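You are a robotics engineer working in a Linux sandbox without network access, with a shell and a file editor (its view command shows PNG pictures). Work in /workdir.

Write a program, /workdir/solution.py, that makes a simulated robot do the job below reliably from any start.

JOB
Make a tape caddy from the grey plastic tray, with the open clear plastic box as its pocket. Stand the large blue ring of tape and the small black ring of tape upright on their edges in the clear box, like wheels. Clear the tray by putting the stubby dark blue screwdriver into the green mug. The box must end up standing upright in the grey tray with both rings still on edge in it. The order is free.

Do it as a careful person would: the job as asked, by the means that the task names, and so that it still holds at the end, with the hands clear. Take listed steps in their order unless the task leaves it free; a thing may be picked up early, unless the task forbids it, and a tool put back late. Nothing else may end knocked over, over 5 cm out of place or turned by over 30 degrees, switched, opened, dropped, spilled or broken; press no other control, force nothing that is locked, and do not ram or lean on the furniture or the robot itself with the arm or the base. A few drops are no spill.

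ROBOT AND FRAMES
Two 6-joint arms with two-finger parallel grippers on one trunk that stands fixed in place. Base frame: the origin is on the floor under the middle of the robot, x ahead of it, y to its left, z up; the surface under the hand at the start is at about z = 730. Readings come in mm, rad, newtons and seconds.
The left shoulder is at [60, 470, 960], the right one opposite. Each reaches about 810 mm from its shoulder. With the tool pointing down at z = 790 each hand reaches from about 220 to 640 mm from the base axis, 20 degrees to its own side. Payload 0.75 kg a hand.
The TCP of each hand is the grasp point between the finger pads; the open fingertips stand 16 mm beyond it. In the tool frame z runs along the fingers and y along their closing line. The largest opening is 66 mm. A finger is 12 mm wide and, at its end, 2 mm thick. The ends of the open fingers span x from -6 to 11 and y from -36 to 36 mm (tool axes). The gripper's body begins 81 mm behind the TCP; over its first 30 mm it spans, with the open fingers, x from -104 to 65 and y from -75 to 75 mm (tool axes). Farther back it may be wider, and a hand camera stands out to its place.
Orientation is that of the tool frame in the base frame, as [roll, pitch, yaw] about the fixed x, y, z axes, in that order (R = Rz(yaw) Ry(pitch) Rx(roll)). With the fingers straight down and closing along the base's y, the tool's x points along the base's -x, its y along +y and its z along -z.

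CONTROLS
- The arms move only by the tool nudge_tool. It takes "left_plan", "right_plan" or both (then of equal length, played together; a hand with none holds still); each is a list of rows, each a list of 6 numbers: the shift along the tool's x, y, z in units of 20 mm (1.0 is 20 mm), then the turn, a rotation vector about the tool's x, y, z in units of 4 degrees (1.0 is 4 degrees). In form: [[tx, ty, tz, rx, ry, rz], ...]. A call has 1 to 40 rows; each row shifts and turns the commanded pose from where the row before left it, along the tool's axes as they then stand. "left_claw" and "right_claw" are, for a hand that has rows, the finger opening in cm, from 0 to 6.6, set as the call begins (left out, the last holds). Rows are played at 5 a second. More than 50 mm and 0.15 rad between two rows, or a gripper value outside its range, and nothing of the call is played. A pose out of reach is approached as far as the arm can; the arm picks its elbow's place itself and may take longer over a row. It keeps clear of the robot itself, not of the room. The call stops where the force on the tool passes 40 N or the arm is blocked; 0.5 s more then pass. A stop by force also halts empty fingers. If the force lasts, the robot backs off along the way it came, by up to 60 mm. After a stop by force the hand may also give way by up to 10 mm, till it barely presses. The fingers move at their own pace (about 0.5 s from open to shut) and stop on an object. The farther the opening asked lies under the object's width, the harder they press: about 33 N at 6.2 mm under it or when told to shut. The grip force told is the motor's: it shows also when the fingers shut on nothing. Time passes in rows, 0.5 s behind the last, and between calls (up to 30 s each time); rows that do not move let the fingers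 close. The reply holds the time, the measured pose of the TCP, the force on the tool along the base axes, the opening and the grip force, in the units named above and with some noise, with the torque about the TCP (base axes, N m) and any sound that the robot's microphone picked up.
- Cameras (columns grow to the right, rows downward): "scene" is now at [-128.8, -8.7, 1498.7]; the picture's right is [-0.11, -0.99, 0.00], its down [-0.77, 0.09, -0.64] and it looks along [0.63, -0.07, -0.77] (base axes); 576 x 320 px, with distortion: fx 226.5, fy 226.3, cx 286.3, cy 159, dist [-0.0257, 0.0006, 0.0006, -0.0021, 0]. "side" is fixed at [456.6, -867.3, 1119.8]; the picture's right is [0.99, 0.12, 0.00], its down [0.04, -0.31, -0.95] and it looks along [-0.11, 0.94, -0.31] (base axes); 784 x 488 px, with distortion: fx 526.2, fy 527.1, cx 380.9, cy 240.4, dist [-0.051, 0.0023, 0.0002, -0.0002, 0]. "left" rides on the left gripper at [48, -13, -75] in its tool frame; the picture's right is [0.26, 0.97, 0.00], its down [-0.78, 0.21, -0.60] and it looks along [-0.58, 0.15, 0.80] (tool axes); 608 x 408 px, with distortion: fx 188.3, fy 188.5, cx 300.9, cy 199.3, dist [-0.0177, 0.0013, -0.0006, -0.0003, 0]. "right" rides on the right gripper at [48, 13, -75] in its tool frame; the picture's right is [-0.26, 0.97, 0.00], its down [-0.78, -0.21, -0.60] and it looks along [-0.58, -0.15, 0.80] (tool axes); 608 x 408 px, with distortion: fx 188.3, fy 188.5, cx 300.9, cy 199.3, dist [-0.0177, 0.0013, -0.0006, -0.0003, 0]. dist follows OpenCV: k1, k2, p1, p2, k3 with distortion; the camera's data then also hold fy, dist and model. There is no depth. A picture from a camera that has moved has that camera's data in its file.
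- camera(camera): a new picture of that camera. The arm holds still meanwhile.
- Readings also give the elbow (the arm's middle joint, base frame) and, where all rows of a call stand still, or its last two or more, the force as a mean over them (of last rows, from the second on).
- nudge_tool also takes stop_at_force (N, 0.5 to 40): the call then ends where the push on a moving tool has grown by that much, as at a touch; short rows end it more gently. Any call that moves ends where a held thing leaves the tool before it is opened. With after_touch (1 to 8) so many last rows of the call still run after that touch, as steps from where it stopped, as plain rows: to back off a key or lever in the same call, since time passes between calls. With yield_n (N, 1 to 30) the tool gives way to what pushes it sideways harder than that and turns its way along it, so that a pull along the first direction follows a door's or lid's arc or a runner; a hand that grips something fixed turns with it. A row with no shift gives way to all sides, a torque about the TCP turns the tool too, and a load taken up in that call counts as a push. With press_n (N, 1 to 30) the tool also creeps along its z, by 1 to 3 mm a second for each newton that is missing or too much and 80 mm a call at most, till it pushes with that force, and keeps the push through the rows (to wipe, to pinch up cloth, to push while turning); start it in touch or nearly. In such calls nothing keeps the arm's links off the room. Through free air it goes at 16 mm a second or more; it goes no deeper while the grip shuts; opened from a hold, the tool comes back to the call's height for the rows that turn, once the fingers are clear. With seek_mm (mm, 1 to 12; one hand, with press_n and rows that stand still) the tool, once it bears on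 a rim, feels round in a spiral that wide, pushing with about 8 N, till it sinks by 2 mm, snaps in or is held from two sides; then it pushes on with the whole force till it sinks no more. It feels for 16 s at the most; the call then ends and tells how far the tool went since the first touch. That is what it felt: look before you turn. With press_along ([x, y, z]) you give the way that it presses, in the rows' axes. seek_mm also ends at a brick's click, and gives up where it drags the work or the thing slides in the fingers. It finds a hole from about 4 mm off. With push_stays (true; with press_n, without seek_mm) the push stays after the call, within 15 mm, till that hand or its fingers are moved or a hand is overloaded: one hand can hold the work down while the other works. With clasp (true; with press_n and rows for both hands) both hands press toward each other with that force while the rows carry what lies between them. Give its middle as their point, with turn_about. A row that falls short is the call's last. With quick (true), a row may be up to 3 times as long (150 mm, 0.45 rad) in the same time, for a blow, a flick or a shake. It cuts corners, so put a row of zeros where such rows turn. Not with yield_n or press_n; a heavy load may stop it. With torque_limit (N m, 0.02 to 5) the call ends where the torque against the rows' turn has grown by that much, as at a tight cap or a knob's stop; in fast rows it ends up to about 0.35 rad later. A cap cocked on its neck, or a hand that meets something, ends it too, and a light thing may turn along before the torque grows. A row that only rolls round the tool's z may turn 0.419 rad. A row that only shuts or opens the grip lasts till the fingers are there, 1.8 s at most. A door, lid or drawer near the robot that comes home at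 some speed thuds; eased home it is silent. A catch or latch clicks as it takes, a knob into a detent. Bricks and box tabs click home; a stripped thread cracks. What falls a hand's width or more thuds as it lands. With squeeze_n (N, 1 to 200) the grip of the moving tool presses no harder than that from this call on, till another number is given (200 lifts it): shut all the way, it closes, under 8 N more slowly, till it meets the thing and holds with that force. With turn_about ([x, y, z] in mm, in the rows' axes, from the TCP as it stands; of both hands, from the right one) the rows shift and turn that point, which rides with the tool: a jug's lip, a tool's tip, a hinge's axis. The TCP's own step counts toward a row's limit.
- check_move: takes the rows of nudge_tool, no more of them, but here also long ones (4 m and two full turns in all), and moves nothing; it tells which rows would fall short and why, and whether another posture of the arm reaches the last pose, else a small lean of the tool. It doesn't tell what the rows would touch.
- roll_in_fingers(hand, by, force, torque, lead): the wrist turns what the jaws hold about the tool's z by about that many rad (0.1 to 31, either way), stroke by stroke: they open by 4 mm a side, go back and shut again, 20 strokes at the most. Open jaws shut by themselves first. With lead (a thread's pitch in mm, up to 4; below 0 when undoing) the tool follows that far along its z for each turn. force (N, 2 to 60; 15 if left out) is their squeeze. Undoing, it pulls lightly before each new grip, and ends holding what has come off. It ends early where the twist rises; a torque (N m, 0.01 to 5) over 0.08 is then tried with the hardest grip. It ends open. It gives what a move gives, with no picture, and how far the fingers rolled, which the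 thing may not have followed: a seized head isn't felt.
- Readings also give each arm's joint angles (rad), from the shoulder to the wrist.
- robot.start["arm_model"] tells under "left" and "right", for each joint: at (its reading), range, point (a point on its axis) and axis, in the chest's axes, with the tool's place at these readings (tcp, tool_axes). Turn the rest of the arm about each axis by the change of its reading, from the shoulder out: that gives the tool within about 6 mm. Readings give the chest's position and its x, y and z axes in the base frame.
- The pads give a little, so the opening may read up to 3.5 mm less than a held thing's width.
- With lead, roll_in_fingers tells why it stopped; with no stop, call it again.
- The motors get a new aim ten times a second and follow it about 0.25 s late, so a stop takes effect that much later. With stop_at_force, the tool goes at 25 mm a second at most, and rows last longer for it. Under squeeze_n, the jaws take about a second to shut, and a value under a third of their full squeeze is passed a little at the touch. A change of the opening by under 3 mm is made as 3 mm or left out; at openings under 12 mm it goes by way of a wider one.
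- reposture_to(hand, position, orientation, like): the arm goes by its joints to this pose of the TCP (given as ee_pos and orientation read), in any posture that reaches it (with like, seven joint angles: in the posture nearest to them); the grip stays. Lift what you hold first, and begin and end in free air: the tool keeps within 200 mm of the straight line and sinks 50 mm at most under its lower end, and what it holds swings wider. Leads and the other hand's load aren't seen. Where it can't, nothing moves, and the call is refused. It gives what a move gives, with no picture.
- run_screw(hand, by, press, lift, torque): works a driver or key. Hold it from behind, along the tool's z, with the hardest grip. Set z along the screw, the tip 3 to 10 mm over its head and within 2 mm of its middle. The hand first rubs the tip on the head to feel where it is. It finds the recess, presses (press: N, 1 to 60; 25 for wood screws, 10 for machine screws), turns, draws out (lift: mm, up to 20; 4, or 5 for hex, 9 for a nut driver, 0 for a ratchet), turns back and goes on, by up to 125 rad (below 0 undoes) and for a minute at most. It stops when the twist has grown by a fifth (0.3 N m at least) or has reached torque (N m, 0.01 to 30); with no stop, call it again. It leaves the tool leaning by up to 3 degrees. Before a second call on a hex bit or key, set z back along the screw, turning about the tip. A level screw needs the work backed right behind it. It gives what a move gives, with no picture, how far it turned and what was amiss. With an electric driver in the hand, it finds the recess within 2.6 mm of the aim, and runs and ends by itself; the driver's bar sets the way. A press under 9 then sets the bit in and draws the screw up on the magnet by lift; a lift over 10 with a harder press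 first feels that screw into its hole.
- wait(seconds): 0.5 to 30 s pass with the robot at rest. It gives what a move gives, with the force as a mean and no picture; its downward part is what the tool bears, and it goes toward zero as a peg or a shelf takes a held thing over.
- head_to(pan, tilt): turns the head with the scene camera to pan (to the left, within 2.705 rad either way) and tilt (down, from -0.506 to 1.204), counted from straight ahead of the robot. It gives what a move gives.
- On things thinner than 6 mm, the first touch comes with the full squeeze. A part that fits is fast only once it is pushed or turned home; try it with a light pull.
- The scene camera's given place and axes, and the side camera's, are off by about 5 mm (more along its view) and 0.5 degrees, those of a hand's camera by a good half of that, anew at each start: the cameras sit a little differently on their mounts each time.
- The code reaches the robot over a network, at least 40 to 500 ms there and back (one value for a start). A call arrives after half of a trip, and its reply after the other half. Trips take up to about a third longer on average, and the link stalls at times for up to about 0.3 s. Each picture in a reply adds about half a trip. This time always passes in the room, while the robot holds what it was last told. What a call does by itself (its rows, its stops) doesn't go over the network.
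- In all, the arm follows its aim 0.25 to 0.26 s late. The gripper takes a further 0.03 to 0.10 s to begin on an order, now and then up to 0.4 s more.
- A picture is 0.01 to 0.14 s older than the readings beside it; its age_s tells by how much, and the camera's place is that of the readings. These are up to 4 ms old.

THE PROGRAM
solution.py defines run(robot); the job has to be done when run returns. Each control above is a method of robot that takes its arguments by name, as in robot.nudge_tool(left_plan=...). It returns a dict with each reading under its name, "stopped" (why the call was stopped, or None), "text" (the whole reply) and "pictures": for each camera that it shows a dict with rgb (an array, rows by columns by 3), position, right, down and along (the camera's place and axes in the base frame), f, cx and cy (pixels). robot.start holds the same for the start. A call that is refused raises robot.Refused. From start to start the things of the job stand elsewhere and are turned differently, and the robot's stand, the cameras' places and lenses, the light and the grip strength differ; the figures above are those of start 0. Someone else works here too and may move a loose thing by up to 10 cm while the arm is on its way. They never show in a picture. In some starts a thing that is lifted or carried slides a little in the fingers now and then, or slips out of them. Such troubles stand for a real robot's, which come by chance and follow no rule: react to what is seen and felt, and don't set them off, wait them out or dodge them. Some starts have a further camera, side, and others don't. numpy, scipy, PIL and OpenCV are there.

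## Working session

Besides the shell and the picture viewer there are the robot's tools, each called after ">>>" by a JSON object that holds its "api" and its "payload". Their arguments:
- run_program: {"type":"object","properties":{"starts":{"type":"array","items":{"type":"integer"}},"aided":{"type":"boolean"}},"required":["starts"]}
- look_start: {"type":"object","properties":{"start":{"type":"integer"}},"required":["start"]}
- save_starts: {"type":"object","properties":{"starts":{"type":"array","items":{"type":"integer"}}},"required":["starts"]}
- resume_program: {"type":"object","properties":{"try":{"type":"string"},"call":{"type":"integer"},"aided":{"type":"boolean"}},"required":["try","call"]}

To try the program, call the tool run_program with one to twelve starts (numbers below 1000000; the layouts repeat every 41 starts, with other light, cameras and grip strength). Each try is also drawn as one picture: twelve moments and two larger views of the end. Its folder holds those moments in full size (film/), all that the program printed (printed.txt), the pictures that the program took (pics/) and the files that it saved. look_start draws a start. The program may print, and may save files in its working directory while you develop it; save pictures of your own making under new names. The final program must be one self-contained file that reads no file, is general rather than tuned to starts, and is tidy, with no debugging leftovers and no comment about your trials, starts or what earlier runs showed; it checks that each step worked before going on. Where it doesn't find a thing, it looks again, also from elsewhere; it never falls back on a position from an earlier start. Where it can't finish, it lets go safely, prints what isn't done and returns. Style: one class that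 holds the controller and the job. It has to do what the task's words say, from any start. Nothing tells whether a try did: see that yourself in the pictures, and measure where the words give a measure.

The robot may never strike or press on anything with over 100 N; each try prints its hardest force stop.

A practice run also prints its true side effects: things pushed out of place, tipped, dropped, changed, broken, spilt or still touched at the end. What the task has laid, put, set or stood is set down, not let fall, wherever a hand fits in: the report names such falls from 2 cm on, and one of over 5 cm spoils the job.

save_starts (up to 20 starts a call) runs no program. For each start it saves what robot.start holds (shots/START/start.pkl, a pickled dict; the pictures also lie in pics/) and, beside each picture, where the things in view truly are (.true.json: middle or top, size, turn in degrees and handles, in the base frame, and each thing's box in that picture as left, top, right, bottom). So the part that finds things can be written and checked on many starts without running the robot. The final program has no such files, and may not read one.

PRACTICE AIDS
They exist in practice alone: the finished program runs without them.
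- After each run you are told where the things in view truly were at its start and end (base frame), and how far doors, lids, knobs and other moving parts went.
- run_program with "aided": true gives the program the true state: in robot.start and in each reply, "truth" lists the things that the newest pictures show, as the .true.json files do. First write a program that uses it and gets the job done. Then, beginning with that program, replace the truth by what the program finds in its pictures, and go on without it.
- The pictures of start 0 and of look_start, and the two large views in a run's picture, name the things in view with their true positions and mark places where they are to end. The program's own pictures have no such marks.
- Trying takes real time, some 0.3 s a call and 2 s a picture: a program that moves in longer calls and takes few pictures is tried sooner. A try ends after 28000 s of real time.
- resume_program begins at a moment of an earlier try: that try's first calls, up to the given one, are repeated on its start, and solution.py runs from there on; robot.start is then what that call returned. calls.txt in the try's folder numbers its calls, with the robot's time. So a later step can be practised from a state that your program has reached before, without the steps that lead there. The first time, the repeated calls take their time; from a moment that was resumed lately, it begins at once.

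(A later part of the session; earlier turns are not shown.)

```bash
cd /workdir/dev; sed -n 420,830p core.py
```

```text
    def table_white(self, view, rgb):
        """The table's colour in this camera, from its first picture."""
        name = view.hand.name if view.hand else "scene"
        if name not in self.whites:
            spots = frames(x=np.arange(300, 650, 10), y=np.arange(-450, 300, 10), z=TABLE)[:, :3, 3]
            place, shown = self.pixels(view, spots)
            colours = rgb[place[shown, 1].astype(int), place[shown, 0].astype(int)]
            self.whites[name] = np.median(colours[colours.sum(1) >= np.median(colours.sum(1))], 0)
        return self.whites[name]

    @staticmethod
    def pixels(view, points):
        """Where points lie in a picture, and whether they are in its open part."""
        local = (points - view.pose[:3, 3]) @ (view.pose[:3, :3] @ view.lens.T)
        place = local[..., :2] / np.maximum(local[..., 2:], 1)
        cell = np.clip(place + 0.5, 0, np.array(view.hidden.shape[::-1]) - 1).astype(int)
        return place, (local[..., 2] > 20) & (view.hidden[cell[..., 1], cell[..., 0]] == 0)

    def trace(self, view, edges, poses):
        """The edge samples that show at each of these poses, with their outward normals in the picture."""
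        eyes = inv(poses) @ view.pose[:, 3]
        sides = (eyes @ edges[:, 6:10].T > 0).astype(np.int8) - (eyes @ edges[:, 10:14].T > 0)
        which, sample = np.nonzero(sides * (norm(eyes, axis=1, keepdims=True) < edges[:, 16]))
        points = apply(poses, edges[:, :3])[which, sample]
        tangents = (edges[:, 3:6] @ np.swapaxes(poses[:, :3, :3], 1, 2))[which, sample]
        planes = np.cross(points - view.pose[:3, 3], tangents) * sides[which, sample, None]
        normals = planes @ view.pose[:3, :2]
        size = norm(normals, axis=1, keepdims=True) + 1e-9
        place, shown = self.pixels(view, points)
        return Record(which=which, points=points, place=place, shown=shown, normals=normals / size,
                      planes=planes / size, channel=edges[sample, 14].astype(int), sign=edges[sample, 15])

    @staticmethod
    def slopes_across(view, line, reach):
        """The contrast across each edge sample, in half-pixel steps along its normal."""
        steps = np.arange(-reach - 1.5, reach + 1.51, 0.5)
        spots = (line.place[:, None] + steps[:, None] * line.normals[:, None]).astype(np.float32)
        along = np.float32(line.normals[:, None, ::-1] * [1, -1] * (2 if view.hand else 0.7))
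        values = sum(cv2.remap(view.channels, spots + side * along, None, cv2.INTER_LINEAR) for side in (-1, 0, 1))
        values = values[np.arange(len(spots)), :, line.channel] / 3
        hidden = cv2.remap(view.hidden, spots, None, cv2.INTER_NEAREST, borderValue=1)[:, 2:-2]
        return (values[:, :-4] - values[:, 4:]) / 2 * line.sign[:, None] * (hidden == 0)

    def find_edges(self, view, line, reach):
        """How far along each normal the likeliest edge lies, and how strong it is."""
        slope, steps = self.slopes_across(view, line, reach), np.arange(-reach, reach + 0.1, 0.5)
        before, peak, after = slope[:, :-2], slope[:, 1:-1], slope[:, 2:]
        strength = np.maximum(peak, 0) * (peak >= before) * (peak > after) * (before * after != 0)
        strength *= peak < STRONGEST[line.channel, None]
        best = np.arange(len(slope)), np.argmax(strength / (strength + 1.5) * (1 - 0.5 * (steps / reach) ** 2), 1)
        bend = np.minimum(before[best] - 2 * peak[best] + after[best], -1e-6)
        offset = steps[best[1]] + np.clip((before[best] - after[best]) / bend / 4, -0.5, 0.5)
        return offset, strength[best]

    def fit(self, view, edges, rough, start, doubt, reaches=(7, 5, 3, 3)):
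        """Lays a shape on the picture's edges, moving it no more than its doubt makes likely."""
        pose, prior = start, inv(doubt)
        for reach in reaches:
            line = self.trace(view, edges, pose[None])
            if line.shown.sum() < 12:
                return NO_MATCH
            depth = (line.points - view.pose[:3, 3]) @ view.pose[:3, 2]
            planes = line.planes @ pose[:3, :3] * (view.lens[0, 0] / np.maximum(depth, 20))[:, None]
            leeway = np.hypot(1, rough * norm(planes, axis=1))
            offset, strength = self.find_edges(view, line, reach + round(np.median(leeway[line.shown]) - 1))
            slopes = np.c_[np.cross(apply(inv(pose), line.points), planes), planes]
            shaded = (line.points[:, 2] < TABLE + 6) & (line.channel < FAINT)
            worth = line.shown * np.where(shaded, 0.1, 1)
            trust = worth * np.clip(strength - 0.25, 0, 1) * min(1, 60 / worth.sum())
            strayed, step = untwist(inv(start) @ pose), np.zeros(6)
            for turn in range(6):
                scale = np.maximum(0.8 * leeway, reach * 0.6 ** turn)
                weight = trust / leeway ** 2 / (1 + ((offset - slopes @ step) / scale) ** 2) ** 2
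                information, pull = slopes.T * weight @ slopes / 0.6, slopes.T @ (weight * offset) / 0.6
                step = np.linalg.solve(information + prior, pull - prior @ strayed)
            pose = pose @ twist(step)
        agree = (np.abs(offset - slopes @ step) < leeway * np.where(shaded, 2.2, 1.1)) * np.clip(2 * strength - 0.5, 0, 1)
        line.place += (slopes @ step)[:, None] * line.normals
        contrast = self.slopes_across(view, line, 0)[:, 1]
        signed = np.clip(contrast / 0.8, -1, 1) * (contrast < STRONGEST[line.channel])
        quality, seen = (signed + agree) @ worth / worth.sum() / 2, line.shown.mean()
        strayed = untwist(inv(start) @ pose)
        return Record(pose=pose, quality=quality, seen=seen, information=information,
                      score=quality * seen ** 0.3 - strayed @ prior @ strayed / 200,
                      pull=np.linalg.solve(information + prior / 100, pull - information @ step))

    def vote(self, view, edges, poses, step):
        """How well the picture's edges back each pose, give or take a step."""
        distance = np.median(norm(poses[:, :3, 3] - view.pose[:3, 3], axis=1))
        slack = int(np.clip(round(0.7 * step * view.lens[0, 0] / distance), 1, 6))
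        maps = np.zeros((5, 16) + view.hidden.shape, np.uint8)
        for channel in np.unique(edges[:, 14]).astype(int):
            smooth = cv2.GaussianBlur(view.channels[..., channel], (0, 0), 0.3 * slack)
            across, down = (cv2.Sobel(smooth, cv2.CV_32F, *order) / -8 for order in ((1, 0), (0, 1)))
            size = np.hypot(across, down) + 1e-6
            peak = cv2.dilate(size, np.ones((3, 3), np.uint8))
            crest = (size >= 0.8 * peak) & (peak < STRONGEST[channel])
            strength = (np.clip(1.3 * size - 0.3, 0, 1) * 255 * crest).astype(np.uint8)
            for k, angle in enumerate(np.arange(16) * np.pi / 8):
                facing = across * np.cos(angle) + down * np.sin(angle) > 0.93 * size
                maps[channel, k] = cv2.dilate(strength * facing, np.ones((2 * slack + 1,) * 2, np.uint8))
        scores = []
        for part in np.array_split(poses, 1 + len(poses) * len(edges) // 600000):
            line = self.trace(view, edges, part)
            outward, cell = (line.normals * line.sign[:, None])[line.shown], (line.place[line.shown] + 0.5).astype(int)
            sector = np.round(np.arctan2(outward[:, 1], outward[:, 0]) * 8 / np.pi).astype(int) % 16
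            backing = maps[line.channel[line.shown], sector, cell[:, 1], cell[:, 0]] / 255 - 0.35
            scores.append(np.bincount(line.which[line.shown], backing, len(part))
                          / np.maximum(np.bincount(line.which, minlength=len(part)), 1))
        return np.concatenate(scores)

    # ---------------------------------------------------------------- finding things

    @staticmethod
    def freedom(pose, shift, turn):
        """The doubt about a resting thing: it may shift and turn on its support, but not leave it."""
        axes = np.kron(np.eye(2), pose[:3, :3])
        return axes.T @ variances(np.array([0.4, 0.4, turn]), np.array([shift, shift, 0.5])) @ axes

    @staticmethod
    def beyond(holder, points):
        """How far points lie outside the opening of the tray, the box or the mug, seen from above."""
        if holder.pose is None:
            return np.full(np.shape(points)[:-1], np.inf)
        local = np.abs((points - holder.pose[:3, 3]) @ holder.pose[:3, :2])
        return (local - holder.inside).max(-1) if np.ndim(holder.inside) else norm(local, axis=-1) - holder.inside

    def support(self, thing, points):
        """The height of what a thing rests on at these places."""
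        holders = [holder for holder in (self.tray, self.box) if holder is not thing and thing is not self.tray]
        return TABLE + sum(4.0 * (self.beyond(holder, points) < 0) for holder in holders)

    def settled(self, thing, pose):
        """The resting pose nearest to this one."""
        rest = max((rest for rest, _ in thing.rests), key=lambda r: -abs(abs(r[2, 2]) - abs(pose[2, 2])))
        axis = pose[:3, 2]
        level = np.array([0, 0, np.sign(axis[2])]) if abs(rest[2, 2]) > 0.5 else axis * [1, 1, 0] / norm(axis[:2])
        turn = Rotation.from_rotvec(np.cross(axis, level) * np.arccos(min(1, axis @ level))
                                    / max(norm(np.cross(axis, level)), 1e-9)).as_matrix()
        return rigid(turn @ pose[:3, :3], np.r_[pose[:2, 3], self.support(thing, pose[:3, 3]) + rest[2, 3]])

    def fit_resting(self, view, thing, pose):
        lever = adjoint(inv(pose) @ view.pose)
        doubt = lever @ (view.doubt + variances(0.2, 1)) @ lever.T + self.freedom(pose, 8, 8)
        match = self.fit(view, thing.edges, thing.rough, pose, doubt)
        if match.quality:
            match.rest = self.settled(thing, match.pose)
        return match

    def believable(self, view, thing, points):
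        """Whether a view is from near enough and, for the clear box, steep enough to tell a thing's place."""
        rays = view.pose[:3, 3] - points - [0, 0, 20]
        lengths = norm(rays, axis=-1)
        return (lengths < 380) & (rays[..., 2] > lengths * (0.75 if thing is self.box else 0.2))

    def search(self, view, thing, centre, span):
        """The best match for a thing resting anyhow within a span about a centre."""
        step = 6 if max(span) < 150 else 8
        spots = frames(x=centre[0] + np.arange(-span[0], span[0] + 1, step),
                       y=centre[1] + np.arange(-span[1], span[1] + 1, step))
        spots[:, 2, 3] = self.support(thing, spots[:, :3, 3])
        middles = spots[:, :3, 3] + [0, 0, 25]
        place = self.pixels(view, middles)[0]
        shown = np.all((place > 0) & (place < view.hidden.shape[::-1]), 1)
        if view.hand:
            shown &= self.believable(view, thing, spots[:, :3, 3])
        plain = (view.channels[..., thing.tint[0]] < thing.tint[1]) | (view.hidden > 0)
        away = cv2.distanceTransform(plain.astype(np.uint8), cv2.DIST_L2, 3)[tuple(place[shown].astype(int).T[::-1])]
        spots = spots[shown][away * norm(middles[shown] - view.pose[:3, 3], axis=1) / view.lens[0, 0] < 55]
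        matches = [NO_MATCH]
        for rest, period in thing.rests if len(spots) else []:
            poses = (spots[:, None] @ frame(yaw=np.arange(-period / 2, period / 2 + 1e-6, 10)) @ rest)
            poses = poses.reshape(-1, 4, 4)
            scores = self.vote(view, thing.edges[::2], poses, step)
            for _ in range(4):
                best = poses[np.argmax(scores)]
                if scores.max() < 0.05:
                    break
                matches.append(self.fit_resting(view, thing, best))
                scores[norm((poses - best)[:, :3] * [40, 40, 40, 1], axis=(1, 2)) < 18] = 0
        return max(matches, key=lambda match: match.score * (match.seen > 0.5))

    def cover(self, view, thing):
        """The part of a picture that a thing may cover."""
        mask, points = np.zeros_like(view.hidden), apply(thing.pose, thing.edges[:, :3])
        points = points[(points - view.pose[:3, 3]) @ view.pose[:3, 2] > 20]
        if len(points):
            cv2.fillConvexPoly(mask, cv2.convexHull(self.pixels(view, points)[0].astype(np.int32)), 1)
        return cv2.dilate(mask, np.ones((5, 5), np.uint8))

    def hide_others(self, view, thing):
        """Marks the parts of a picture where other things may cover this one."""
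        view.hidden, eye = view.covered.copy(), view.pose[:3, 3]
        for other in (self.blue, self.black, self.mug, self.driver):
            if other is thing or other.pose is None or other.carried or thing.pose is None:
                continue
            if other is self.driver and self.in_place(other):
                continue
            if thing is self.box or thing is self.tray or norm(other.pose[:3, 3] - eye) < norm(thing.pose[:3, 3] - eye):
                view.hidden |= self.cover(view, other)

    def recognise(self, view, thing, wanted):
        """A thing's match where it is expected or, if it is wanted or has gone from there, farther off."""
        self.hide_others(view, thing)
        areas = [WORKSPACE] * wanted
        if thing.pose is not None:
            centre, match = thing.pose[:2, 3], self.fit_resting(view, thing, thing.pose)
            gone = (match.seen > 0.7 and match.quality < thing.sure - 0.2
                    and bool(self.believable(view, thing, thing.pose[:3, 3])))
            if gone or (wanted and match.quality < 0.8):
                other = self.search(view, thing, centre, (45, 45))
                match = other if other.quality > thing.sure and other.score > match.score + 0.04 else match
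            if match.seen > 0.35 and match.quality > thing.sure - 0.11:
                return match
            thing.checked, thing.lost = thing.checked and not gone, thing.lost or gone
            if match.seen < 0.5 and not thing.lost:
                return None
            areas = [(centre, (130, 130))] * (gone or wanted) + areas
        for centre, span in areas:
            match = self.search(view, thing, centre, span)
            if match.seen > 0.6 and match.quality > thing.sure:
                return match
        return None

    def collar_in_mug(self, view):
        """Whether the screwdriver's blue collar shows in the mug's opening."""
        spots = apply(self.mug.pose, frames(x=np.arange(-33, 34, 2), y=np.arange(-33, 34, 2), z=93)[:, :3, 3])
        place, shown = self.pixels(view, spots[self.beyond(self.mug, spots) < -2])
        return np.sum(view.channels[(*(place[shown] + 0.5).astype(int).T[::-1], BLUE)] > 3) > 0.025 * len(place)

    def observe(self, view, wanted):
        """Follows all things that the view shows, searches it for the wanted ones, and names those seen."""
        seen = []
        for thing in self.things:
            if thing is self.driver and not thing.carried and self.mug.name in seen and self.collar_in_mug(view):
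                thing.pose, thing.mark, thing.checked = self.mug.pose @ frame(z=54, pitch=180), None, True
                seen.append(thing.name)
            elif not (thing.carried or (thing is self.driver and thing.checked and self.in_place(thing))):
                match = self.recognise(view, thing, thing.name in wanted)
                if match:
                    close = bool(self.believable(view, thing, match.rest[:3, 3]))
                    self.note(view, thing, match, close or (thing.name in wanted and not view.hand))
                    thing.checked, thing.lost = thing.checked or close, thing.lost and not close
                    seen += [thing.name] * close
        view.hidden = view.covered
        return seen

    def look(self, hand=None, *wanted):
        """Takes a picture, learns all it can from it, and tells whether the wanted things were seen."""
        view = self.take(hand)
        if hand and hand.held:
            self.check_grip(view)
        elif hand and not hand.aligned:
            hand.aligned = self.calibrate_fingers(view)
        seen = self.observe(view, [thing.name for thing in wanted])
        self.views.append(Record(**{**vars(view), "channels": None}))
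        return all(thing.name in seen for thing in wanted)

    def check_grip(self, view):
        """Measures how the held thing sits in the fingers."""
        hand, thing = view.hand, view.hand.held
        tool = self.true_pose(hand, view.joints)
        lever = adjoint(hand.grip @ frame(*PAD))
        doubt = lever @ variances(np.array([4, 8, 4]), np.array([5, 1.5, 5])) @ lever.T
        matches = [NO_MATCH]
        for slides in (frames(x=[0]), frames(x=[-7, 0, 7], z=[0, 8], pitch=[-40, -25, -12, 0, 12, 25, 40])):
            if max(match.quality for match in matches) < thing.sure + 0.05:
                matches += [self.fit(view, thing.edges, thing.rough, start, doubt, (16, 10, 6, 4, 3))
                            for start in tool @ frame(*PAD) @ slides @ inv(hand.grip @ frame(*PAD))]
        best = max(matches, key=lambda match: match.score)
        if best.quality > thing.sure - 0.12:
            hand.grip = inv(best.pose) @ tool
        elif view.width < 1:
            raise Failed(f"the {self.unload(hand).name} is no longer in the fingers")
        thing.pose = tool @ inv(hand.grip)
        if thing is not self.box:
            view.covered = view.covered | self.cover(view, thing)

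    def viewpoint(self, hand, thing, point):
        """A clear pose that shows a point from above, beside any load, unlike the hand's latest views."""
        aims = frames(x=[-15], y=[-100, 100], z=[170, 210]) if hand.held else frames(z=[150, 190])
        attitudes = frames(yaw=np.arange(0, 360, 20), pitch=[150, 165, 180, 195, 210, 225])
        poses = (frame(*point) @ attitudes[:, None] @ inv(aims)).reshape(-1, 4, 4)
        joints, rays = self.joints_for(hand, poses), (poses @ hand.mount)[:, :3, 3] - point
        cost = self.strain(hand, poses, 66) + np.minimum(self.strain(hand, frame(z=-45) @ poses, 66), 4)
        cost += 0.15 * np.abs(joints - self.joints(hand)).max(1)
        cost += 12 * np.maximum(0, 0.88 - rays[:, 2] / norm(rays, axis=1))
        sight = point + rays[:, None] * np.linspace(0.1, 0.5, 17)[:, None]
        cost += 1.5 * (self.heights(0, thing)[self.cells(sight)] > sight[..., 2] + 20).any(1)
        if hand.held:
            cost[self.clearance(self.heights(), apply(poses @ inv(hand.grip), hand.held.body[::3])) < 15] = np.inf
        for view in self.views[-8:]:
            if view.hand is hand:
                cost += np.exp(-norm((joints - view.joints) * [2, 1, 1, 2, 2, 0.7], axis=1))
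        return Record(hand=hand, pose=poses[np.argmin(cost)], cost=cost.min() + 1.5 * self.parked(hand))

    def visit(self, thing, point, hands):
        """Looks for a thing at a place, with the hand that gets the better view."""
        best = min((self.viewpoint(hand, thing, point) for hand in hands), key=lambda option: option.cost)
        if not np.isfinite(best.cost):
            return False
        self.make_way(best.hand)
        self.travel(best.hand, best.pose)
        return self.look(best.hand, thing)

    def seek(self, thing):
        """Looks for a thing: where it was, where the head's camera shows it, then all over the table."""
        for from_head in (False, True):
            if from_head:
                thing.lost = True
                self.park(*self.hands)
                self.look(None, thing)
            if thing.pose is not None and any(self.visit(thing, thing.pose[:3, 3], self.hands) for _ in range(3)):
                return True
        spots = frames(x=[330, 560], y=[-650, -450, -250, -50, 130, 300], z=TABLE)[:, :3, 3]
        spots = sorted(spots, key=lambda spot: spot[1] if thing.pose is None else norm(spot - thing.pose[:3, 3]))
        return any(self.visit(thing, spot, self.hands) for spot in spots)

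    def verify(self, *things):
        """Seeks those of the things that have not been seen since they may last have moved."""
        return all(thing.checked or self.seek(thing) for thing in things)

    def survey(self):
        """Finds the things, maps the table and learns both arms' errors from a round of views."""
        for hand in self.hands:
            self.attempt(self.take_over, hand)
        self.attempt(self.park, *self.hands)
        self.order(self.robot.head_to, pan=-0.1, tilt=0.9)
        self.look(None, *self.things)
        for hand, things in ((self.left, [self.mug, self.blue, self.mug, self.blue]),
                             (self.right, [self.box, self.tray, self.black, self.blue, self.driver, self.box])):
            for thing in things:
                self.map_table()
                if thing.pose is not None:
                    self.attempt(self.visit, thing, thing.pose[:3, 3], [hand])

    # ---------------------------------------------------------------- free space

    @staticmethod
    def cells(points):
        index = np.clip((points[..., :2] - MAP_CORNER) / CELL + 0.5, 0, np.array(MAP_SHAPE) - 1).astype(int)
        return index[..., 0], index[..., 1]

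    @staticmethod
    def widen(heights, margin):
        size = 2 * round(margin / CELL) + 1
        return cv2.dilate(heights, cv2.getStructuringElement(cv2.MORPH_ELLIPSE, (size, size)))

    def map_table(self):
        """Finds how high other objects may stand at each place: up to where bare table shows behind."""
        self.clutter[:] = 300
        for thing in self.things:
            if thing.pose is not None:
                mask = np.zeros(MAP_SHAPE, np.uint8)
                corners = np.stack(self.cells(apply(thing.pose, thing.edges[:, :3]))[::-1], 1)
                self.clutter[self.widen(cv2.fillConvexPoly(mask, cv2.convexHull(corners), 1), 12) > 0] = 0
        for view in self.views:
            self.locate(view)
            bare = cv2.erode(view.bare.astype(np.uint8), np.ones((2 + bool(view.hand),) * 2, np.uint8)) > 0
            for height in (0, 10, 20, 30, 45, 60, 80, 100, 125, 150, 180, 220):
                index = np.argwhere(self.clutter > height * 1.15)
                points = np.c_[index * CELL + MAP_CORNER, np.full(len(index), TABLE + height)]
                place, free = self.pixels(view, points)
                free[free] = bare[tuple((place[free] + 0.5).astype(int).T[::-1])]
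                self.clutter[tuple(index[free].T)] = height * 1.15

    def heights(self, limit=300, without=None):
        """The map of all that stands on the table, with unknown objects cut off at a limit."""
        heights = np.minimum(self.clutter, limit) + np.float32(TABLE)
        heights[:165 // CELL + 1] = 835
        for thing in self.things:
            if thing.pose is not None and thing is not without and not thing.carried:
                points = apply(thing.pose, thing.body)
                np.maximum.at(heights, self.cells(points), points[:, 2])
        return cv2.morphologyEx(heights, cv2.MORPH_CLOSE, np.ones((2, 2), np.uint8))

    def clearance(self, heights, points):
        """The least distance of each set of points from the map, up to the widest margin."""
        widened = np.dstack([self.widen(heights, margin) for margin in MARGINS])
        over = (points[..., 2:].astype(np.float32) - widened[self.cells(points)]).min(-2)
        return np.minimum(np.maximum(over, (-np.inf, *MARGINS[:-1])).min(-1), MARGINS[-1])

    def strain(self, hand, poses, opening, without=None):
        """How awkward tool poses are for reach and room; infinite where they are impossible."""
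        cost = np.full(poses.shape[:-2], np.inf)
        able = poses[..., 2, 2] < -0.1
        if not able.any():
            return cost
        joints = self.joints_for(hand, poses[able])
        room = np.minimum(joints - JOINT_LOW, JOINT_HIGH - joints)
        cost[able] = np.where(room.min(-1) < 0, np.inf,
                              np.sum(np.maximum(0, 1 - room / 0.3) ** 2, -1) + 0.05 * joints[:, 3] ** 2)
        for limit, worst in ((30, np.inf), (300, 3)):
            heights = self.heights(limit, without)
            for points, allowance, least, good in ((hand.body, 0, 4, 25), (finger_points(opening), 6, 0, 10)):
                able = np.isfinite(cost)
                gap = self.clearance(heights - allowance, apply(poses[able], points))
                cost[able] += np.where(gap < least, worst, 1.5 * np.maximum(0, 1 - gap / good) ** 2)
        return cost

    def rim_strain(self, hand, poses, opening, holder):
        """How near tool poses come to the wall of the holder that they reach into."""
        points = apply(poses, np.vstack([hand.body, finger_points(opening)]))
        outside = self.beyond(holder, points)
        gap = np.maximum(np.abs(outside - 9) - 9, points[..., 2] - holder.pose[2, 3] - holder.height).min(-1)
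        return np.where(gap < -3, np.inf, 2 * np.maximum(0, 1 - gap / 10) ** 2)

    def open_spots(self, thing):
        """Places on the table with room for a thing, and how cramped each is."""
        room = cv2.distanceTransform((self.heights(without=thing) < TABLE + 3).astype(np.uint8), cv2.DIST_L2, 5) * CELL
        spots = frames(x=np.arange(260, 660, 20), y=np.arange(-560, 320, 20), z=TABLE)
```

```bash
cd /workdir/dev; sed -n 830,1240p core.py
```

```text
        spots = frames(x=np.arange(260, 660, 20), y=np.arange(-560, 320, 20), z=TABLE)
        spare = room[self.cells(spots[:, :3, 3])] - thing.radius - 8
        keep = (spare > 0) & (self.beyond(self.tray, spots[:, :3, 3]) > 0)
        return spots[keep], 2 * np.maximum(0, 1 - spare[keep] / 45) ** 2

    # ---------------------------------------------------------------- moving

    @staticmethod
    def lag(hand, joints, way):
        """How far each joint trails its command through weight and friction, moving this way."""
        pitch = joints[1] + joints[2]
        elbow = 3.41 * np.sin(pitch) + 0.63 * (np.sin(pitch) * np.cos(joints[4])
                                               + np.cos(pitch) * np.sin(joints[4]) * np.cos(joints[3]))
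        load = np.array([0, elbow + 5.9 * np.sin(joints[1]), elbow, 0, 0, 0])
        friction = np.array([0.13, 0, 0, 0.13, 0.25, 0.2]) + np.abs(load) * [0, 0.16, 0.13, 0, 0, 0]
        return (way * friction - load * [0, 0.2, 0.11, 0, 0, 0]) * DEGREE + np.where(way > 0, *hand.bias)

    def order(self, control, **arguments):
        try:
            self.reading = control(**arguments)
        except self.robot.Refused as refusal:
            raise Failed(f"a move was refused: {refusal}")

    def take_over(self, hand):
        """Commands the tool to where it is, so that the pose from which all rows count is known."""
        hand.command, read = self.read_pose(hand), self.reading
        self.order(self.robot.reposture_to, hand=hand.name, position=read[hand.name + "_ee_pos"],
                   orientation=read[hand.name + "_orientation"], like=read[hand.name + "_joint angles"])

    def play(self, hand, poses, opening=None):
        """Commands the tool through these poses."""
        steps = untwist(inv(np.array([hand.command, *poses[:-1]])) @ np.array(poses))
        rows = np.c_[steps[:, 3:] / 20, steps[:, :3] / (4 * DEGREE)].tolist()
        for first in range(0, len(rows), 40):
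            claw = {} if opening is None else {hand.name + "_claw": float(np.clip(opening / 10, 0, 6.6))}
            self.order(self.robot.nudge_tool, **{hand.name + "_plan": rows[first:first + 40]}, **claw)
            hand.command = poses[:first + 40][-1]
            if self.reading["stopped"]:
                hand.command = self.read_pose(hand)
                if hand.held and "left the tool" in self.reading["stopped"] and self.width(hand) < 4:
                    raise Failed(f"the {self.unload(hand).name} slipped out of the fingers")
                raise Failed(f"the {hand.name} arm stopped: {self.reading['stopped']}")

    def follow(self, hand, path, opening=None, learn=True):
        """Takes the joints along a path, commanding ahead of their lag so that they keep to it."""
        previous = self.joints(hand)
        lead, way = self.inverse(hand, hand.command) - previous, np.zeros(6)
        commands = [previous + lead]
        for joints in path:
            change = np.clip((joints - previous) / (0.06 * DEGREE), -1, 1)
            way += (np.sign(change) - way) * np.abs(change)
            lead += (self.lag(hand, joints, np.sign(change)) - lead) * np.abs(change)
            step = untwist(inv(self.forward(hand, commands[-1])) @ self.forward(hand, joints + lead))
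            pieces = int(max(norm(step[:3]) / 0.14, norm(step[3:]) / 47)) + 1
            commands += list(np.linspace(commands[-1], joints + lead, pieces + 1)[1:])
            previous = joints
        self.play(hand, self.forward(hand, np.array(commands[1:] + commands[-1:])), opening)
        if learn:
            miss = np.clip(path[-1] - self.joints(hand), -0.6 * DEGREE, 0.6 * DEGREE)
            hand.bias = np.clip(hand.bias + 0.7 * miss * [way > 0.8, way < -0.8], -1.2 * DEGREE, 1.2 * DEGREE)

    @staticmethod
    def eased(motion, speed):
        """Fractions of a motion, one for each row, that start and end gently."""
        count = int(1.5 * max(norm(motion[3:]) / speed, norm(motion[:3]) / (speed * 0.004))) + 1
        return (1 - np.cos(np.pi * np.arange(1, count + 1) / count))[:, None] / 2

    def line(self, hand, start, goal, speed):
        motion = untwist(inv(start) @ goal)
        return self.joints_for(hand, start @ twist(self.eased(motion, speed) * motion))

    def glide(self, hand, *goals, speed=12, opening=None, within=None, learn=True):
        """Moves the tool in straight lines and, unless it is held up, corrects it to within so many mm."""
        for attempt in range(4):
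            ends = [self.tool(hand), *(goals[-1:] if attempt else goals)]
            path = np.vstack([self.line(hand, a, b, speed) for a, b in zip(ends, ends[1:])])
            if np.abs(np.diff(np.vstack([self.joints(hand), path]), axis=0)).max() > 0.6:
                raise Failed(f"the {hand.name} arm cannot go straight there")
            self.follow(hand, path, opening, learn)
            miss = untwist(inv(goals[-1]) @ self.tool(hand))
            if within is None or norm(miss[3:]) > 15 or norm(miss * [40, 40, 40, 0.7, 1, 0.7]) < within:
                break
        return norm(miss[3:])

    def travel(self, hand, goal):
        """Goes to a pose by the lowest way that keeps the hand and its load clear of everything."""
        points = np.vstack([hand.body, finger_points(self.width(hand) if hand.held else 66)]
                           + ([apply(inv(hand.grip), hand.held.body[::3])] if hand.held else []))
        heights, start = self.heights(190), self.tool(hand)
        lifts = np.array([(a, b) for a in (0, 25, 55, 90, 140, 200) for b in (0, 25, 55, 90, 140, 200)])
        ends = np.stack([frame(z=lifts[:, 0]) @ start, frame(z=lifts[:, 1]) @ goal], 1)
        joints = self.joints_for(hand, ends)
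        sweeps = self.true_pose(hand, np.linspace(joints[:, 0], joints[:, 1], 30, axis=1))
        gaps = self.clearance(heights, apply(sweeps, points)).min(1)
        awkward = np.maximum(0, np.maximum(JOINT_LOW - joints, joints - JOINT_HIGH)).max(2)
        jump = np.abs(joints - [self.joints(hand), self.joints_for(hand, goal)]).max(2) > 1
        best = np.argmin(lifts.sum(1) + 25 * np.maximum(0, 18 - gaps) + 8000 * (awkward + jump).sum(1))
        speed = 24 if hand.held else 36
        (first, last), (a, b) = ends[best], joints[best]
        steps = untwist(inv(sweeps[best, :-1]) @ sweeps[best, 1:])
        length = np.r_[0, 0, norm(steps[:, :3], axis=1).sum(), 0, 0, norm(steps[:, 3:], axis=1).sum()]
        path = [self.line(hand, start, first, speed)] * int(lifts[best, 0] > 0)
        path += [a + self.eased(length, speed) * (b - a)]
        path += [self.line(hand, last, goal, speed)] * int(lifts[best, 1] > 0)
        self.follow(hand, np.vstack(path), None if hand.held else 66)

    @staticmethod
    def home(hand):
        return frame(280, hand.shoulder[1] - 30, 1080, pitch=180)

    def parked(self, hand):
        return norm((self.tool(hand) - self.home(hand))[:3, 3]) < 80

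    def park(self, *hands):
        for hand in hands:
            if not self.parked(hand):
                self.travel(hand, self.home(hand))

    def make_way(self, hand):
        self.park(self.left if hand is self.right else self.right)

    def set_fingers(self, hand, opening):
        self.play(hand, [hand.command] * 4, opening)

    # ---------------------------------------------------------------- planning

    def variants(self, thing):
        """All poses of a resting thing that differ only by its symmetry."""
        rest, period = min(thing.rests, key=lambda rest: abs(abs(rest[0][2, 2]) - abs(thing.pose[2, 2])))
        ahead = thing.pose[:3, 0 if abs(rest[2, 2]) > 0.5 else 2]
        heading = (period > 0) * np.arctan2(ahead[1], ahead[0]) / DEGREE
        return frame(*thing.pose[:2, 3], self.support(thing, thing.pose[:3, 3]), heading) @ rest @ thing.symmetry

    def pick_cost(self, hand, thing, hold, tools):
        """What it takes to grip a thing with the tool at these poses."""
        cost = self.strain(hand, tools, hold.opening, thing) + 2 * np.abs(tools[..., 2, 1])
        for before, after, share in ((frame(), frame(z=-80), 0.3), (frame(z=30), frame(), 0.1),
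                                     (frame(), hold.entry, 0.2)):
            able = np.isfinite(cost)
            cost[able] += share * self.strain(hand, before @ tools[able] @ after, hold.opening, thing)
        if thing is not self.box and self.beyond(self.box, thing.pose[:3, 3]) < 0:
            for gap, opening in ((0, hold.opening), (40, 66)):
                cost += 2 * self.rim_strain(hand, tools @ frame(z=-gap), opening, self.box)
        return cost

    def place_cost(self, hand, thing, hold, goal, tools):
        """What it takes to set a thing down, for tool poses that are listed by the goal's places."""
        cost = self.strain(hand, tools, hold.release, goal.holder or thing) + 2 * np.abs(tools[..., 2, 1])
        able = np.isfinite(cost)
        cost[able] += 0.3 * self.strain(hand, frame(z=goal.lift) @ tools[able], hold.release, thing)
        if goal.holder:
            looks_away = np.clip(-4 * tools[able][:, 2, 0], 0, 1.6) * (goal.holder is not self.mug)
            cost[able] += looks_away + self.rim_strain(hand, tools[able], hold.release, goal.holder)
        return (cost.T + goal.cost).T

    def ways_to(self, goal, hand, thing, hold, grips):
        """For each grip, the least that it takes to set the thing down at a goal."""
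        poses = goal.places[:, None] @ thing.symmetry
        return np.array([self.place_cost(hand, thing, hold, goal, poses @ grip).min(initial=np.inf) for grip in grips])

    def final_goal(self, thing, hand=None):
        """The poses in which a thing may end, with the heights to stop at on the way down."""
        holder = thing.holder
        if thing is self.driver:
            leans = frames(yaw=np.arange(0, 360, 15), pitch=[170, 162, 154])[:, None]
            places = frame(*holder.pose[:2, 3], TABLE + 31) @ leans @ frames(x=[0, -7], z=[-28, -40])
            return Record(holder=holder, places=places.reshape(-1, 4, 4), cost=np.tile([0, 1.5], 2 * len(leans)),
                          lift=110, stops=(80, 45, 10, -2))
        if thing is self.box:
            shifts = frames(x=[-13, -6, 0, 6, 13], y=[-14, 0, 14], z=[4], yaw=[-12, -5, 0, 5, 12])
            places = holder.pose @ shifts
            cost = np.sum((untwist(shifts) * [0, 0, 4, 0.04, 0.04, 0]) ** 2, 1)
            cost += (places[:, 0, 3] - places[:, 0, 3].min()) / 50
            return Record(holder=holder, places=places, cost=cost, lift=50, stops=(40, 20, 8, -2))
        other, sides = self.black if thing is self.blue else self.blue, np.array([-1, 1]) * (28 - thing.width * 0.66)
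        if self.in_place(other):
            beside = (inv(holder.pose) @ other.pose)[1, 3]
            sides = [(beside - np.copysign(other.width / 2 + 29, beside)) / 2]
        places = holder.pose @ frames(y=sides, z=[4], yaw=[90]) @ thing.rests[1][0]
        wrong_side = (places[:, 1, 3] < holder.pose[1, 3]) == (thing is self.black)
        return Record(holder=holder, places=places, cost=2.0 * wrong_side, lift=80, stops=(66, 48, 28, 8, 0.5))

    def table_goal(self, thing, hand):
        """Poses on the open table, rated by room, by the way there, and by the grip that is to follow."""
        final = self.final_goal(thing)
        last = min(self.hands, key=lambda hand: norm(hand.shoulder - thing.holder.pose[:3, 3]))
        spots, cost = self.open_spots(thing)
        reach = np.max([norm(spots[:, :2, 3] - each.shoulder[:2], axis=1) for each in (hand, last)], 0)
        cost += norm(spots[:, :2, 3] - thing.pose[:2, 3], axis=1) / 600
        keep = np.argsort(cost + np.maximum(0, reach - (490 if thing is self.box else 580)) / 40)[:36]
        rests = np.vstack([frame(yaw=np.arange(0, period or 1, 15)) @ rest for rest, period in thing.rests])
        places = (spots[keep, None] @ rests).reshape(-1, 4, 4)
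        sequel = np.full(len(places), 12.0)
        for hold in thing.holds:
            onward = self.ways_to(final, last, thing, hold, hold.grips) + hold.cost
            for k in np.argsort(onward)[:min(4, np.isfinite(onward).sum())]:
                tools = places[:, None] @ thing.symmetry @ hold.grips[k]
                sequel = np.minimum(sequel, onward[k] + self.pick_cost(last, thing, hold, tools).min(1))
        return Record(holder=None, places=places, cost=np.repeat(cost[keep], len(rests)) + 0.6 * sequel,
                      lift=30, stops=(7, -1))

    def plans(self, thing, make_goal):
        """The hands and grips that can take a thing to a goal, each with what that takes."""
        for hand in self.hands:
            goal = None
            for hold in thing.holds:
                tools = self.variants(thing)[:, None] @ hold.grips
                picks = self.pick_cost(hand, thing, hold, tools) + hold.cost + 0.5 * (hand is self.left)
                picks += 0.1 * np.abs(self.joints_for(hand, tools) - self.joints(hand)).max(-1)
                for tool in thing.tried:
                    picks += 2 * np.exp(-apart(tool, tools.reshape(-1, 4, 4)) / 40).reshape(picks.shape)
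                for k in np.flatnonzero(np.isfinite(picks.min(0))):
                    goal = goal or make_goal(thing, hand)
                    cost = picks[:, k].min() + self.ways_to(goal, hand, thing, hold, hold.grips[[k]])[0]
                    if np.isfinite(cost):
                        yield Record(thing=thing, hand=hand, hold=hold, grip=hold.grips[k], cost=cost,
                                     tool=tools[np.argmin(picks[:, k]), k], make_goal=make_goal)

    def choose(self, thing):
        """The easiest way to bring a thing to its place or, failing that, to a better spot on the table.

        If the thing has fallen where the box keeps it out of reach, the box goes to the table first.
        """
        plans = list(self.plans(thing, self.final_goal)) if self.ready_for(thing) else []
        if not any(plan.cost < 8 for plan in plans):
            plans += self.plans(thing, self.table_goal)
        if not plans and self.astray(thing) and self.in_place(self.box):
            plans += self.plans(self.box, self.table_goal)
        if not plans:
            raise Failed(f"there is no way to move the {thing.name}")
        return min(plans, key=lambda plan: plan.cost)

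    # ---------------------------------------------------------------- picking and placing

    def pick(self, plan):
        """Comes up to a thing, looking at it again from afar and from close by, and grips it."""
        thing, hand, hold, tool, seen = plan.thing, plan.hand, plan.hold, plan.tool, False
        thing.tried.append(tool)
        self.make_way(hand)
        self.travel(hand, tool @ frame(z=-95))
        for gap in (40, 0):
            thing.mark = None
            seen |= self.look(hand, thing)
            tools = self.variants(thing) @ plan.grip
            if apart(tool, tools).min() > 25:
                raise Failed(f"the {thing.name} has moved")
            if not (thing.checked and (seen or gap)):
                thing.checked = False
                raise Failed(f"the {thing.name} is not where it was")
            tool = tools[np.argmin(apart(tool, tools))]
            if gap:
                self.glide(hand, tool @ hold.entry @ frame(z=-gap), within=2, speed=18)
        self.unsettle(thing)
        self.glide(hand, tool @ hold.entry @ frame(z=-26), opening=hold.opening, within=1.5)
        if self.glide(hand, *[tool @ hold.entry] * int(hold.entry[:3, 3].any()), tool, speed=8, learn=False) > 7:
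            self.glide(hand, self.tool(hand) @ frame(z=-50))
            raise Failed(f"something is in the way of the {thing.name}")
        self.set_fingers(hand, 0)
        if not hold.widths[0] <= self.width(hand) <= hold.widths[1]:
            self.set_fingers(hand, hold.opening)
            self.glide(hand, self.tool(hand) @ frame(z=-50))
            raise Failed(f"the grip missed the {thing.name}")
        hand.held, hand.hold, thing.carried, thing.mark = thing, hold, True, None
        hand.grip = plan.grip @ frame(*(untwist(inv(tool) @ self.tool(hand))[3:] * [1, 0, 1]))

    def hover(self, hand, make_goal):
        """Carries the held thing over its place, makes sure of that place, and aims again from there."""
        thing, tool, arrived = hand.held, None, False
        for attempt in range(7):
            goal = make_goal(thing, hand)
            tools = goal.places[:, None] @ thing.symmetry @ hand.grip
            cost, tools = self.place_cost(hand, thing, hand.hold, goal, tools).ravel(), tools.reshape(-1, 4, 4)
            if not np.isfinite(cost).any():
                break
            tool, earlier = tools[np.argmin(cost + (apart(tool, tools) / 30 if attempt else 0))], tool
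            if arrived and apart(tool, earlier) < 15:
                return goal, tool
            self.travel(hand, frame(z=goal.lift) @ tool)
            holders = [goal.holder] if goal.holder else []
            for holder in holders:
                holder.checked &= attempt > 0
            self.look(hand, *holders)
            arrived = all(holder.checked for holder in holders)
            if not self.verify(*holders):
                break
        raise Failed(f"there is no way to set the {thing.name} down")

    def place(self, hand, make_goal):
        """Lifts the held thing, lowers it at its place until it rests, and lets go."""
        self.glide(hand, frame(z=35) @ self.tool(hand))
        self.look(hand)
        goal, tool = self.hover(hand, make_goal)
        for height in goal.stops[:-1]:
            if self.glide(hand, frame(z=height) @ tool, within=3.5, speed=10) > 7:
                raise Failed(f"something is in the way of the {hand.held.name}")
        self.glide(hand, frame(z=goal.stops[-1]) @ tool, speed=4, learn=False)
        self.let_go(hand)

    def let_go(self, hand):
        thing, hold = self.unload(hand), hand.hold
        for opening in (min(self.width(hand) + 6, hold.release), hold.release):
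            self.set_fingers(hand, opening)
        tool, axis = self.tool(hand), thing.pose[:3, 2]
        away = frame(*(axis * np.copysign(55, -axis @ tool[:3, 2]) if hold.threaded else (0, 0, 55))) @ tool
        self.glide(hand, away, speed=10)
        self.glide(hand, frame(z=20) @ away @ frame(z=-30), speed=25, opening=66)
        self.look(hand, thing)

    def unload(self, hand):
        """Notes that the held thing now rests below the hand."""
        thing = hand.held
        thing.pose = self.settled(thing, self.tool(hand) @ inv(hand.grip))
        hand.held, thing.carried = None, False
        self.unsettle(thing)
        return thing

    def unsettle(self, thing):
        """Notes that a thing and all near it may have been moved."""
        for other in self.things:
            if other.pose is not None and other is not self.tray and norm((other.pose - thing.pose)[:2, 3]) < 90:
                other.checked = False

    def transfer(self, plan):
        """Moves a thing once; if it cannot be set down as planned, it goes back on the table."""
        self.pick(plan)
        for make_goal in [plan.make_goal] * 3 + [self.table_goal] * 3:
            try:
                return self.place(plan.hand, make_goal)
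            except Failed as failure:
                if not plan.hand.held:
                    raise
                print(failure)
        self.lower(plan.hand)

    def lower(self, hand):
        """Brings the held thing straight down until it rests on whatever is there, and lets go."""
        while apply(self.tool(hand) @ inv(hand.grip), hand.held.body)[:, 2].min() > TABLE + 3:
            if self.glide(hand, frame(z=-6) @ self.tool(hand), speed=4, learn=False) > 3.5:
                break
        self.let_go(hand)

    # ---------------------------------------------------------------- the job

    def in_place(self, thing):
        """Whether a thing is in its holder, and standing as it should."""
        if thing.pose is None or thing.carried:
            return False
        if thing is self.box:
            return self.beyond(self.tray, apply(thing.pose, thing.body[thing.body[:, 2] < 10])).max() < 3
        return self.beyond(thing.holder, thing.pose[:3, 3]) < 0 and (thing is self.driver or abs(thing.pose[2, 2]) < 0.3)

    def astray(self, thing):
        """Whether a thing lies in the tray or the box, but not as it is to end."""
        return (thing is not self.box and thing.pose is not None and not self.in_place(thing)
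                and min(self.beyond(holder, thing.pose[:3, 3]) for holder in (self.tray, self.box)) < 0)

    def ready_for(self, thing):
        """Whether the steps that must come before this thing's have been done."""
        tidy = not any(self.astray(other) for other in (self.driver, self.black, self.blue) if other is not thing)
        return thing is self.driver or (tidy and (thing is self.box or self.in_place(self.box)))

    def recover(self):
        """Frees the hands after a step that failed."""
        for hand in self.hands:
            if hand.held:
                self.lower(hand)
            elif self.tool(hand)[2, 3] < TABLE + 130:
                self.glide(hand, frame(z=60) @ self.tool(hand))

    def attempt(self, action, *arguments):
        """Begins an action with free hands, and gives its result, or None if it fails."""
        try:
            self.recover()
            return action(*arguments)
        except Failed as failure:
            print(failure)
            return None

    def step(self, thing):
        """Moves a thing on toward its place, and tells whether there was any need and way to."""
        if not self.verify(thing.holder, thing) or self.in_place(thing):
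            return False
        if not (self.ready_for(thing) or self.astray(thing)):
            return False
        self.map_table()
        self.transfer(self.choose(thing))
        return True

    def work(self):
        order = [self.driver, self.box, self.black, self.blue]
        for thing in order * 3:
            for _ in range(4):
                if self.attempt(self.step, thing) is False:
                    break
        for thing in order:
            if not (thing.checked and self.in_place(thing)):
                print(f"not done: the {thing.name} is not seen to stand in the {thing.holder.name}")
        self.attempt(self.park, *self.hands)

    def run(self):
        self.survey()
        self.work()


def run(robot):
    Caddy(robot).run()
```

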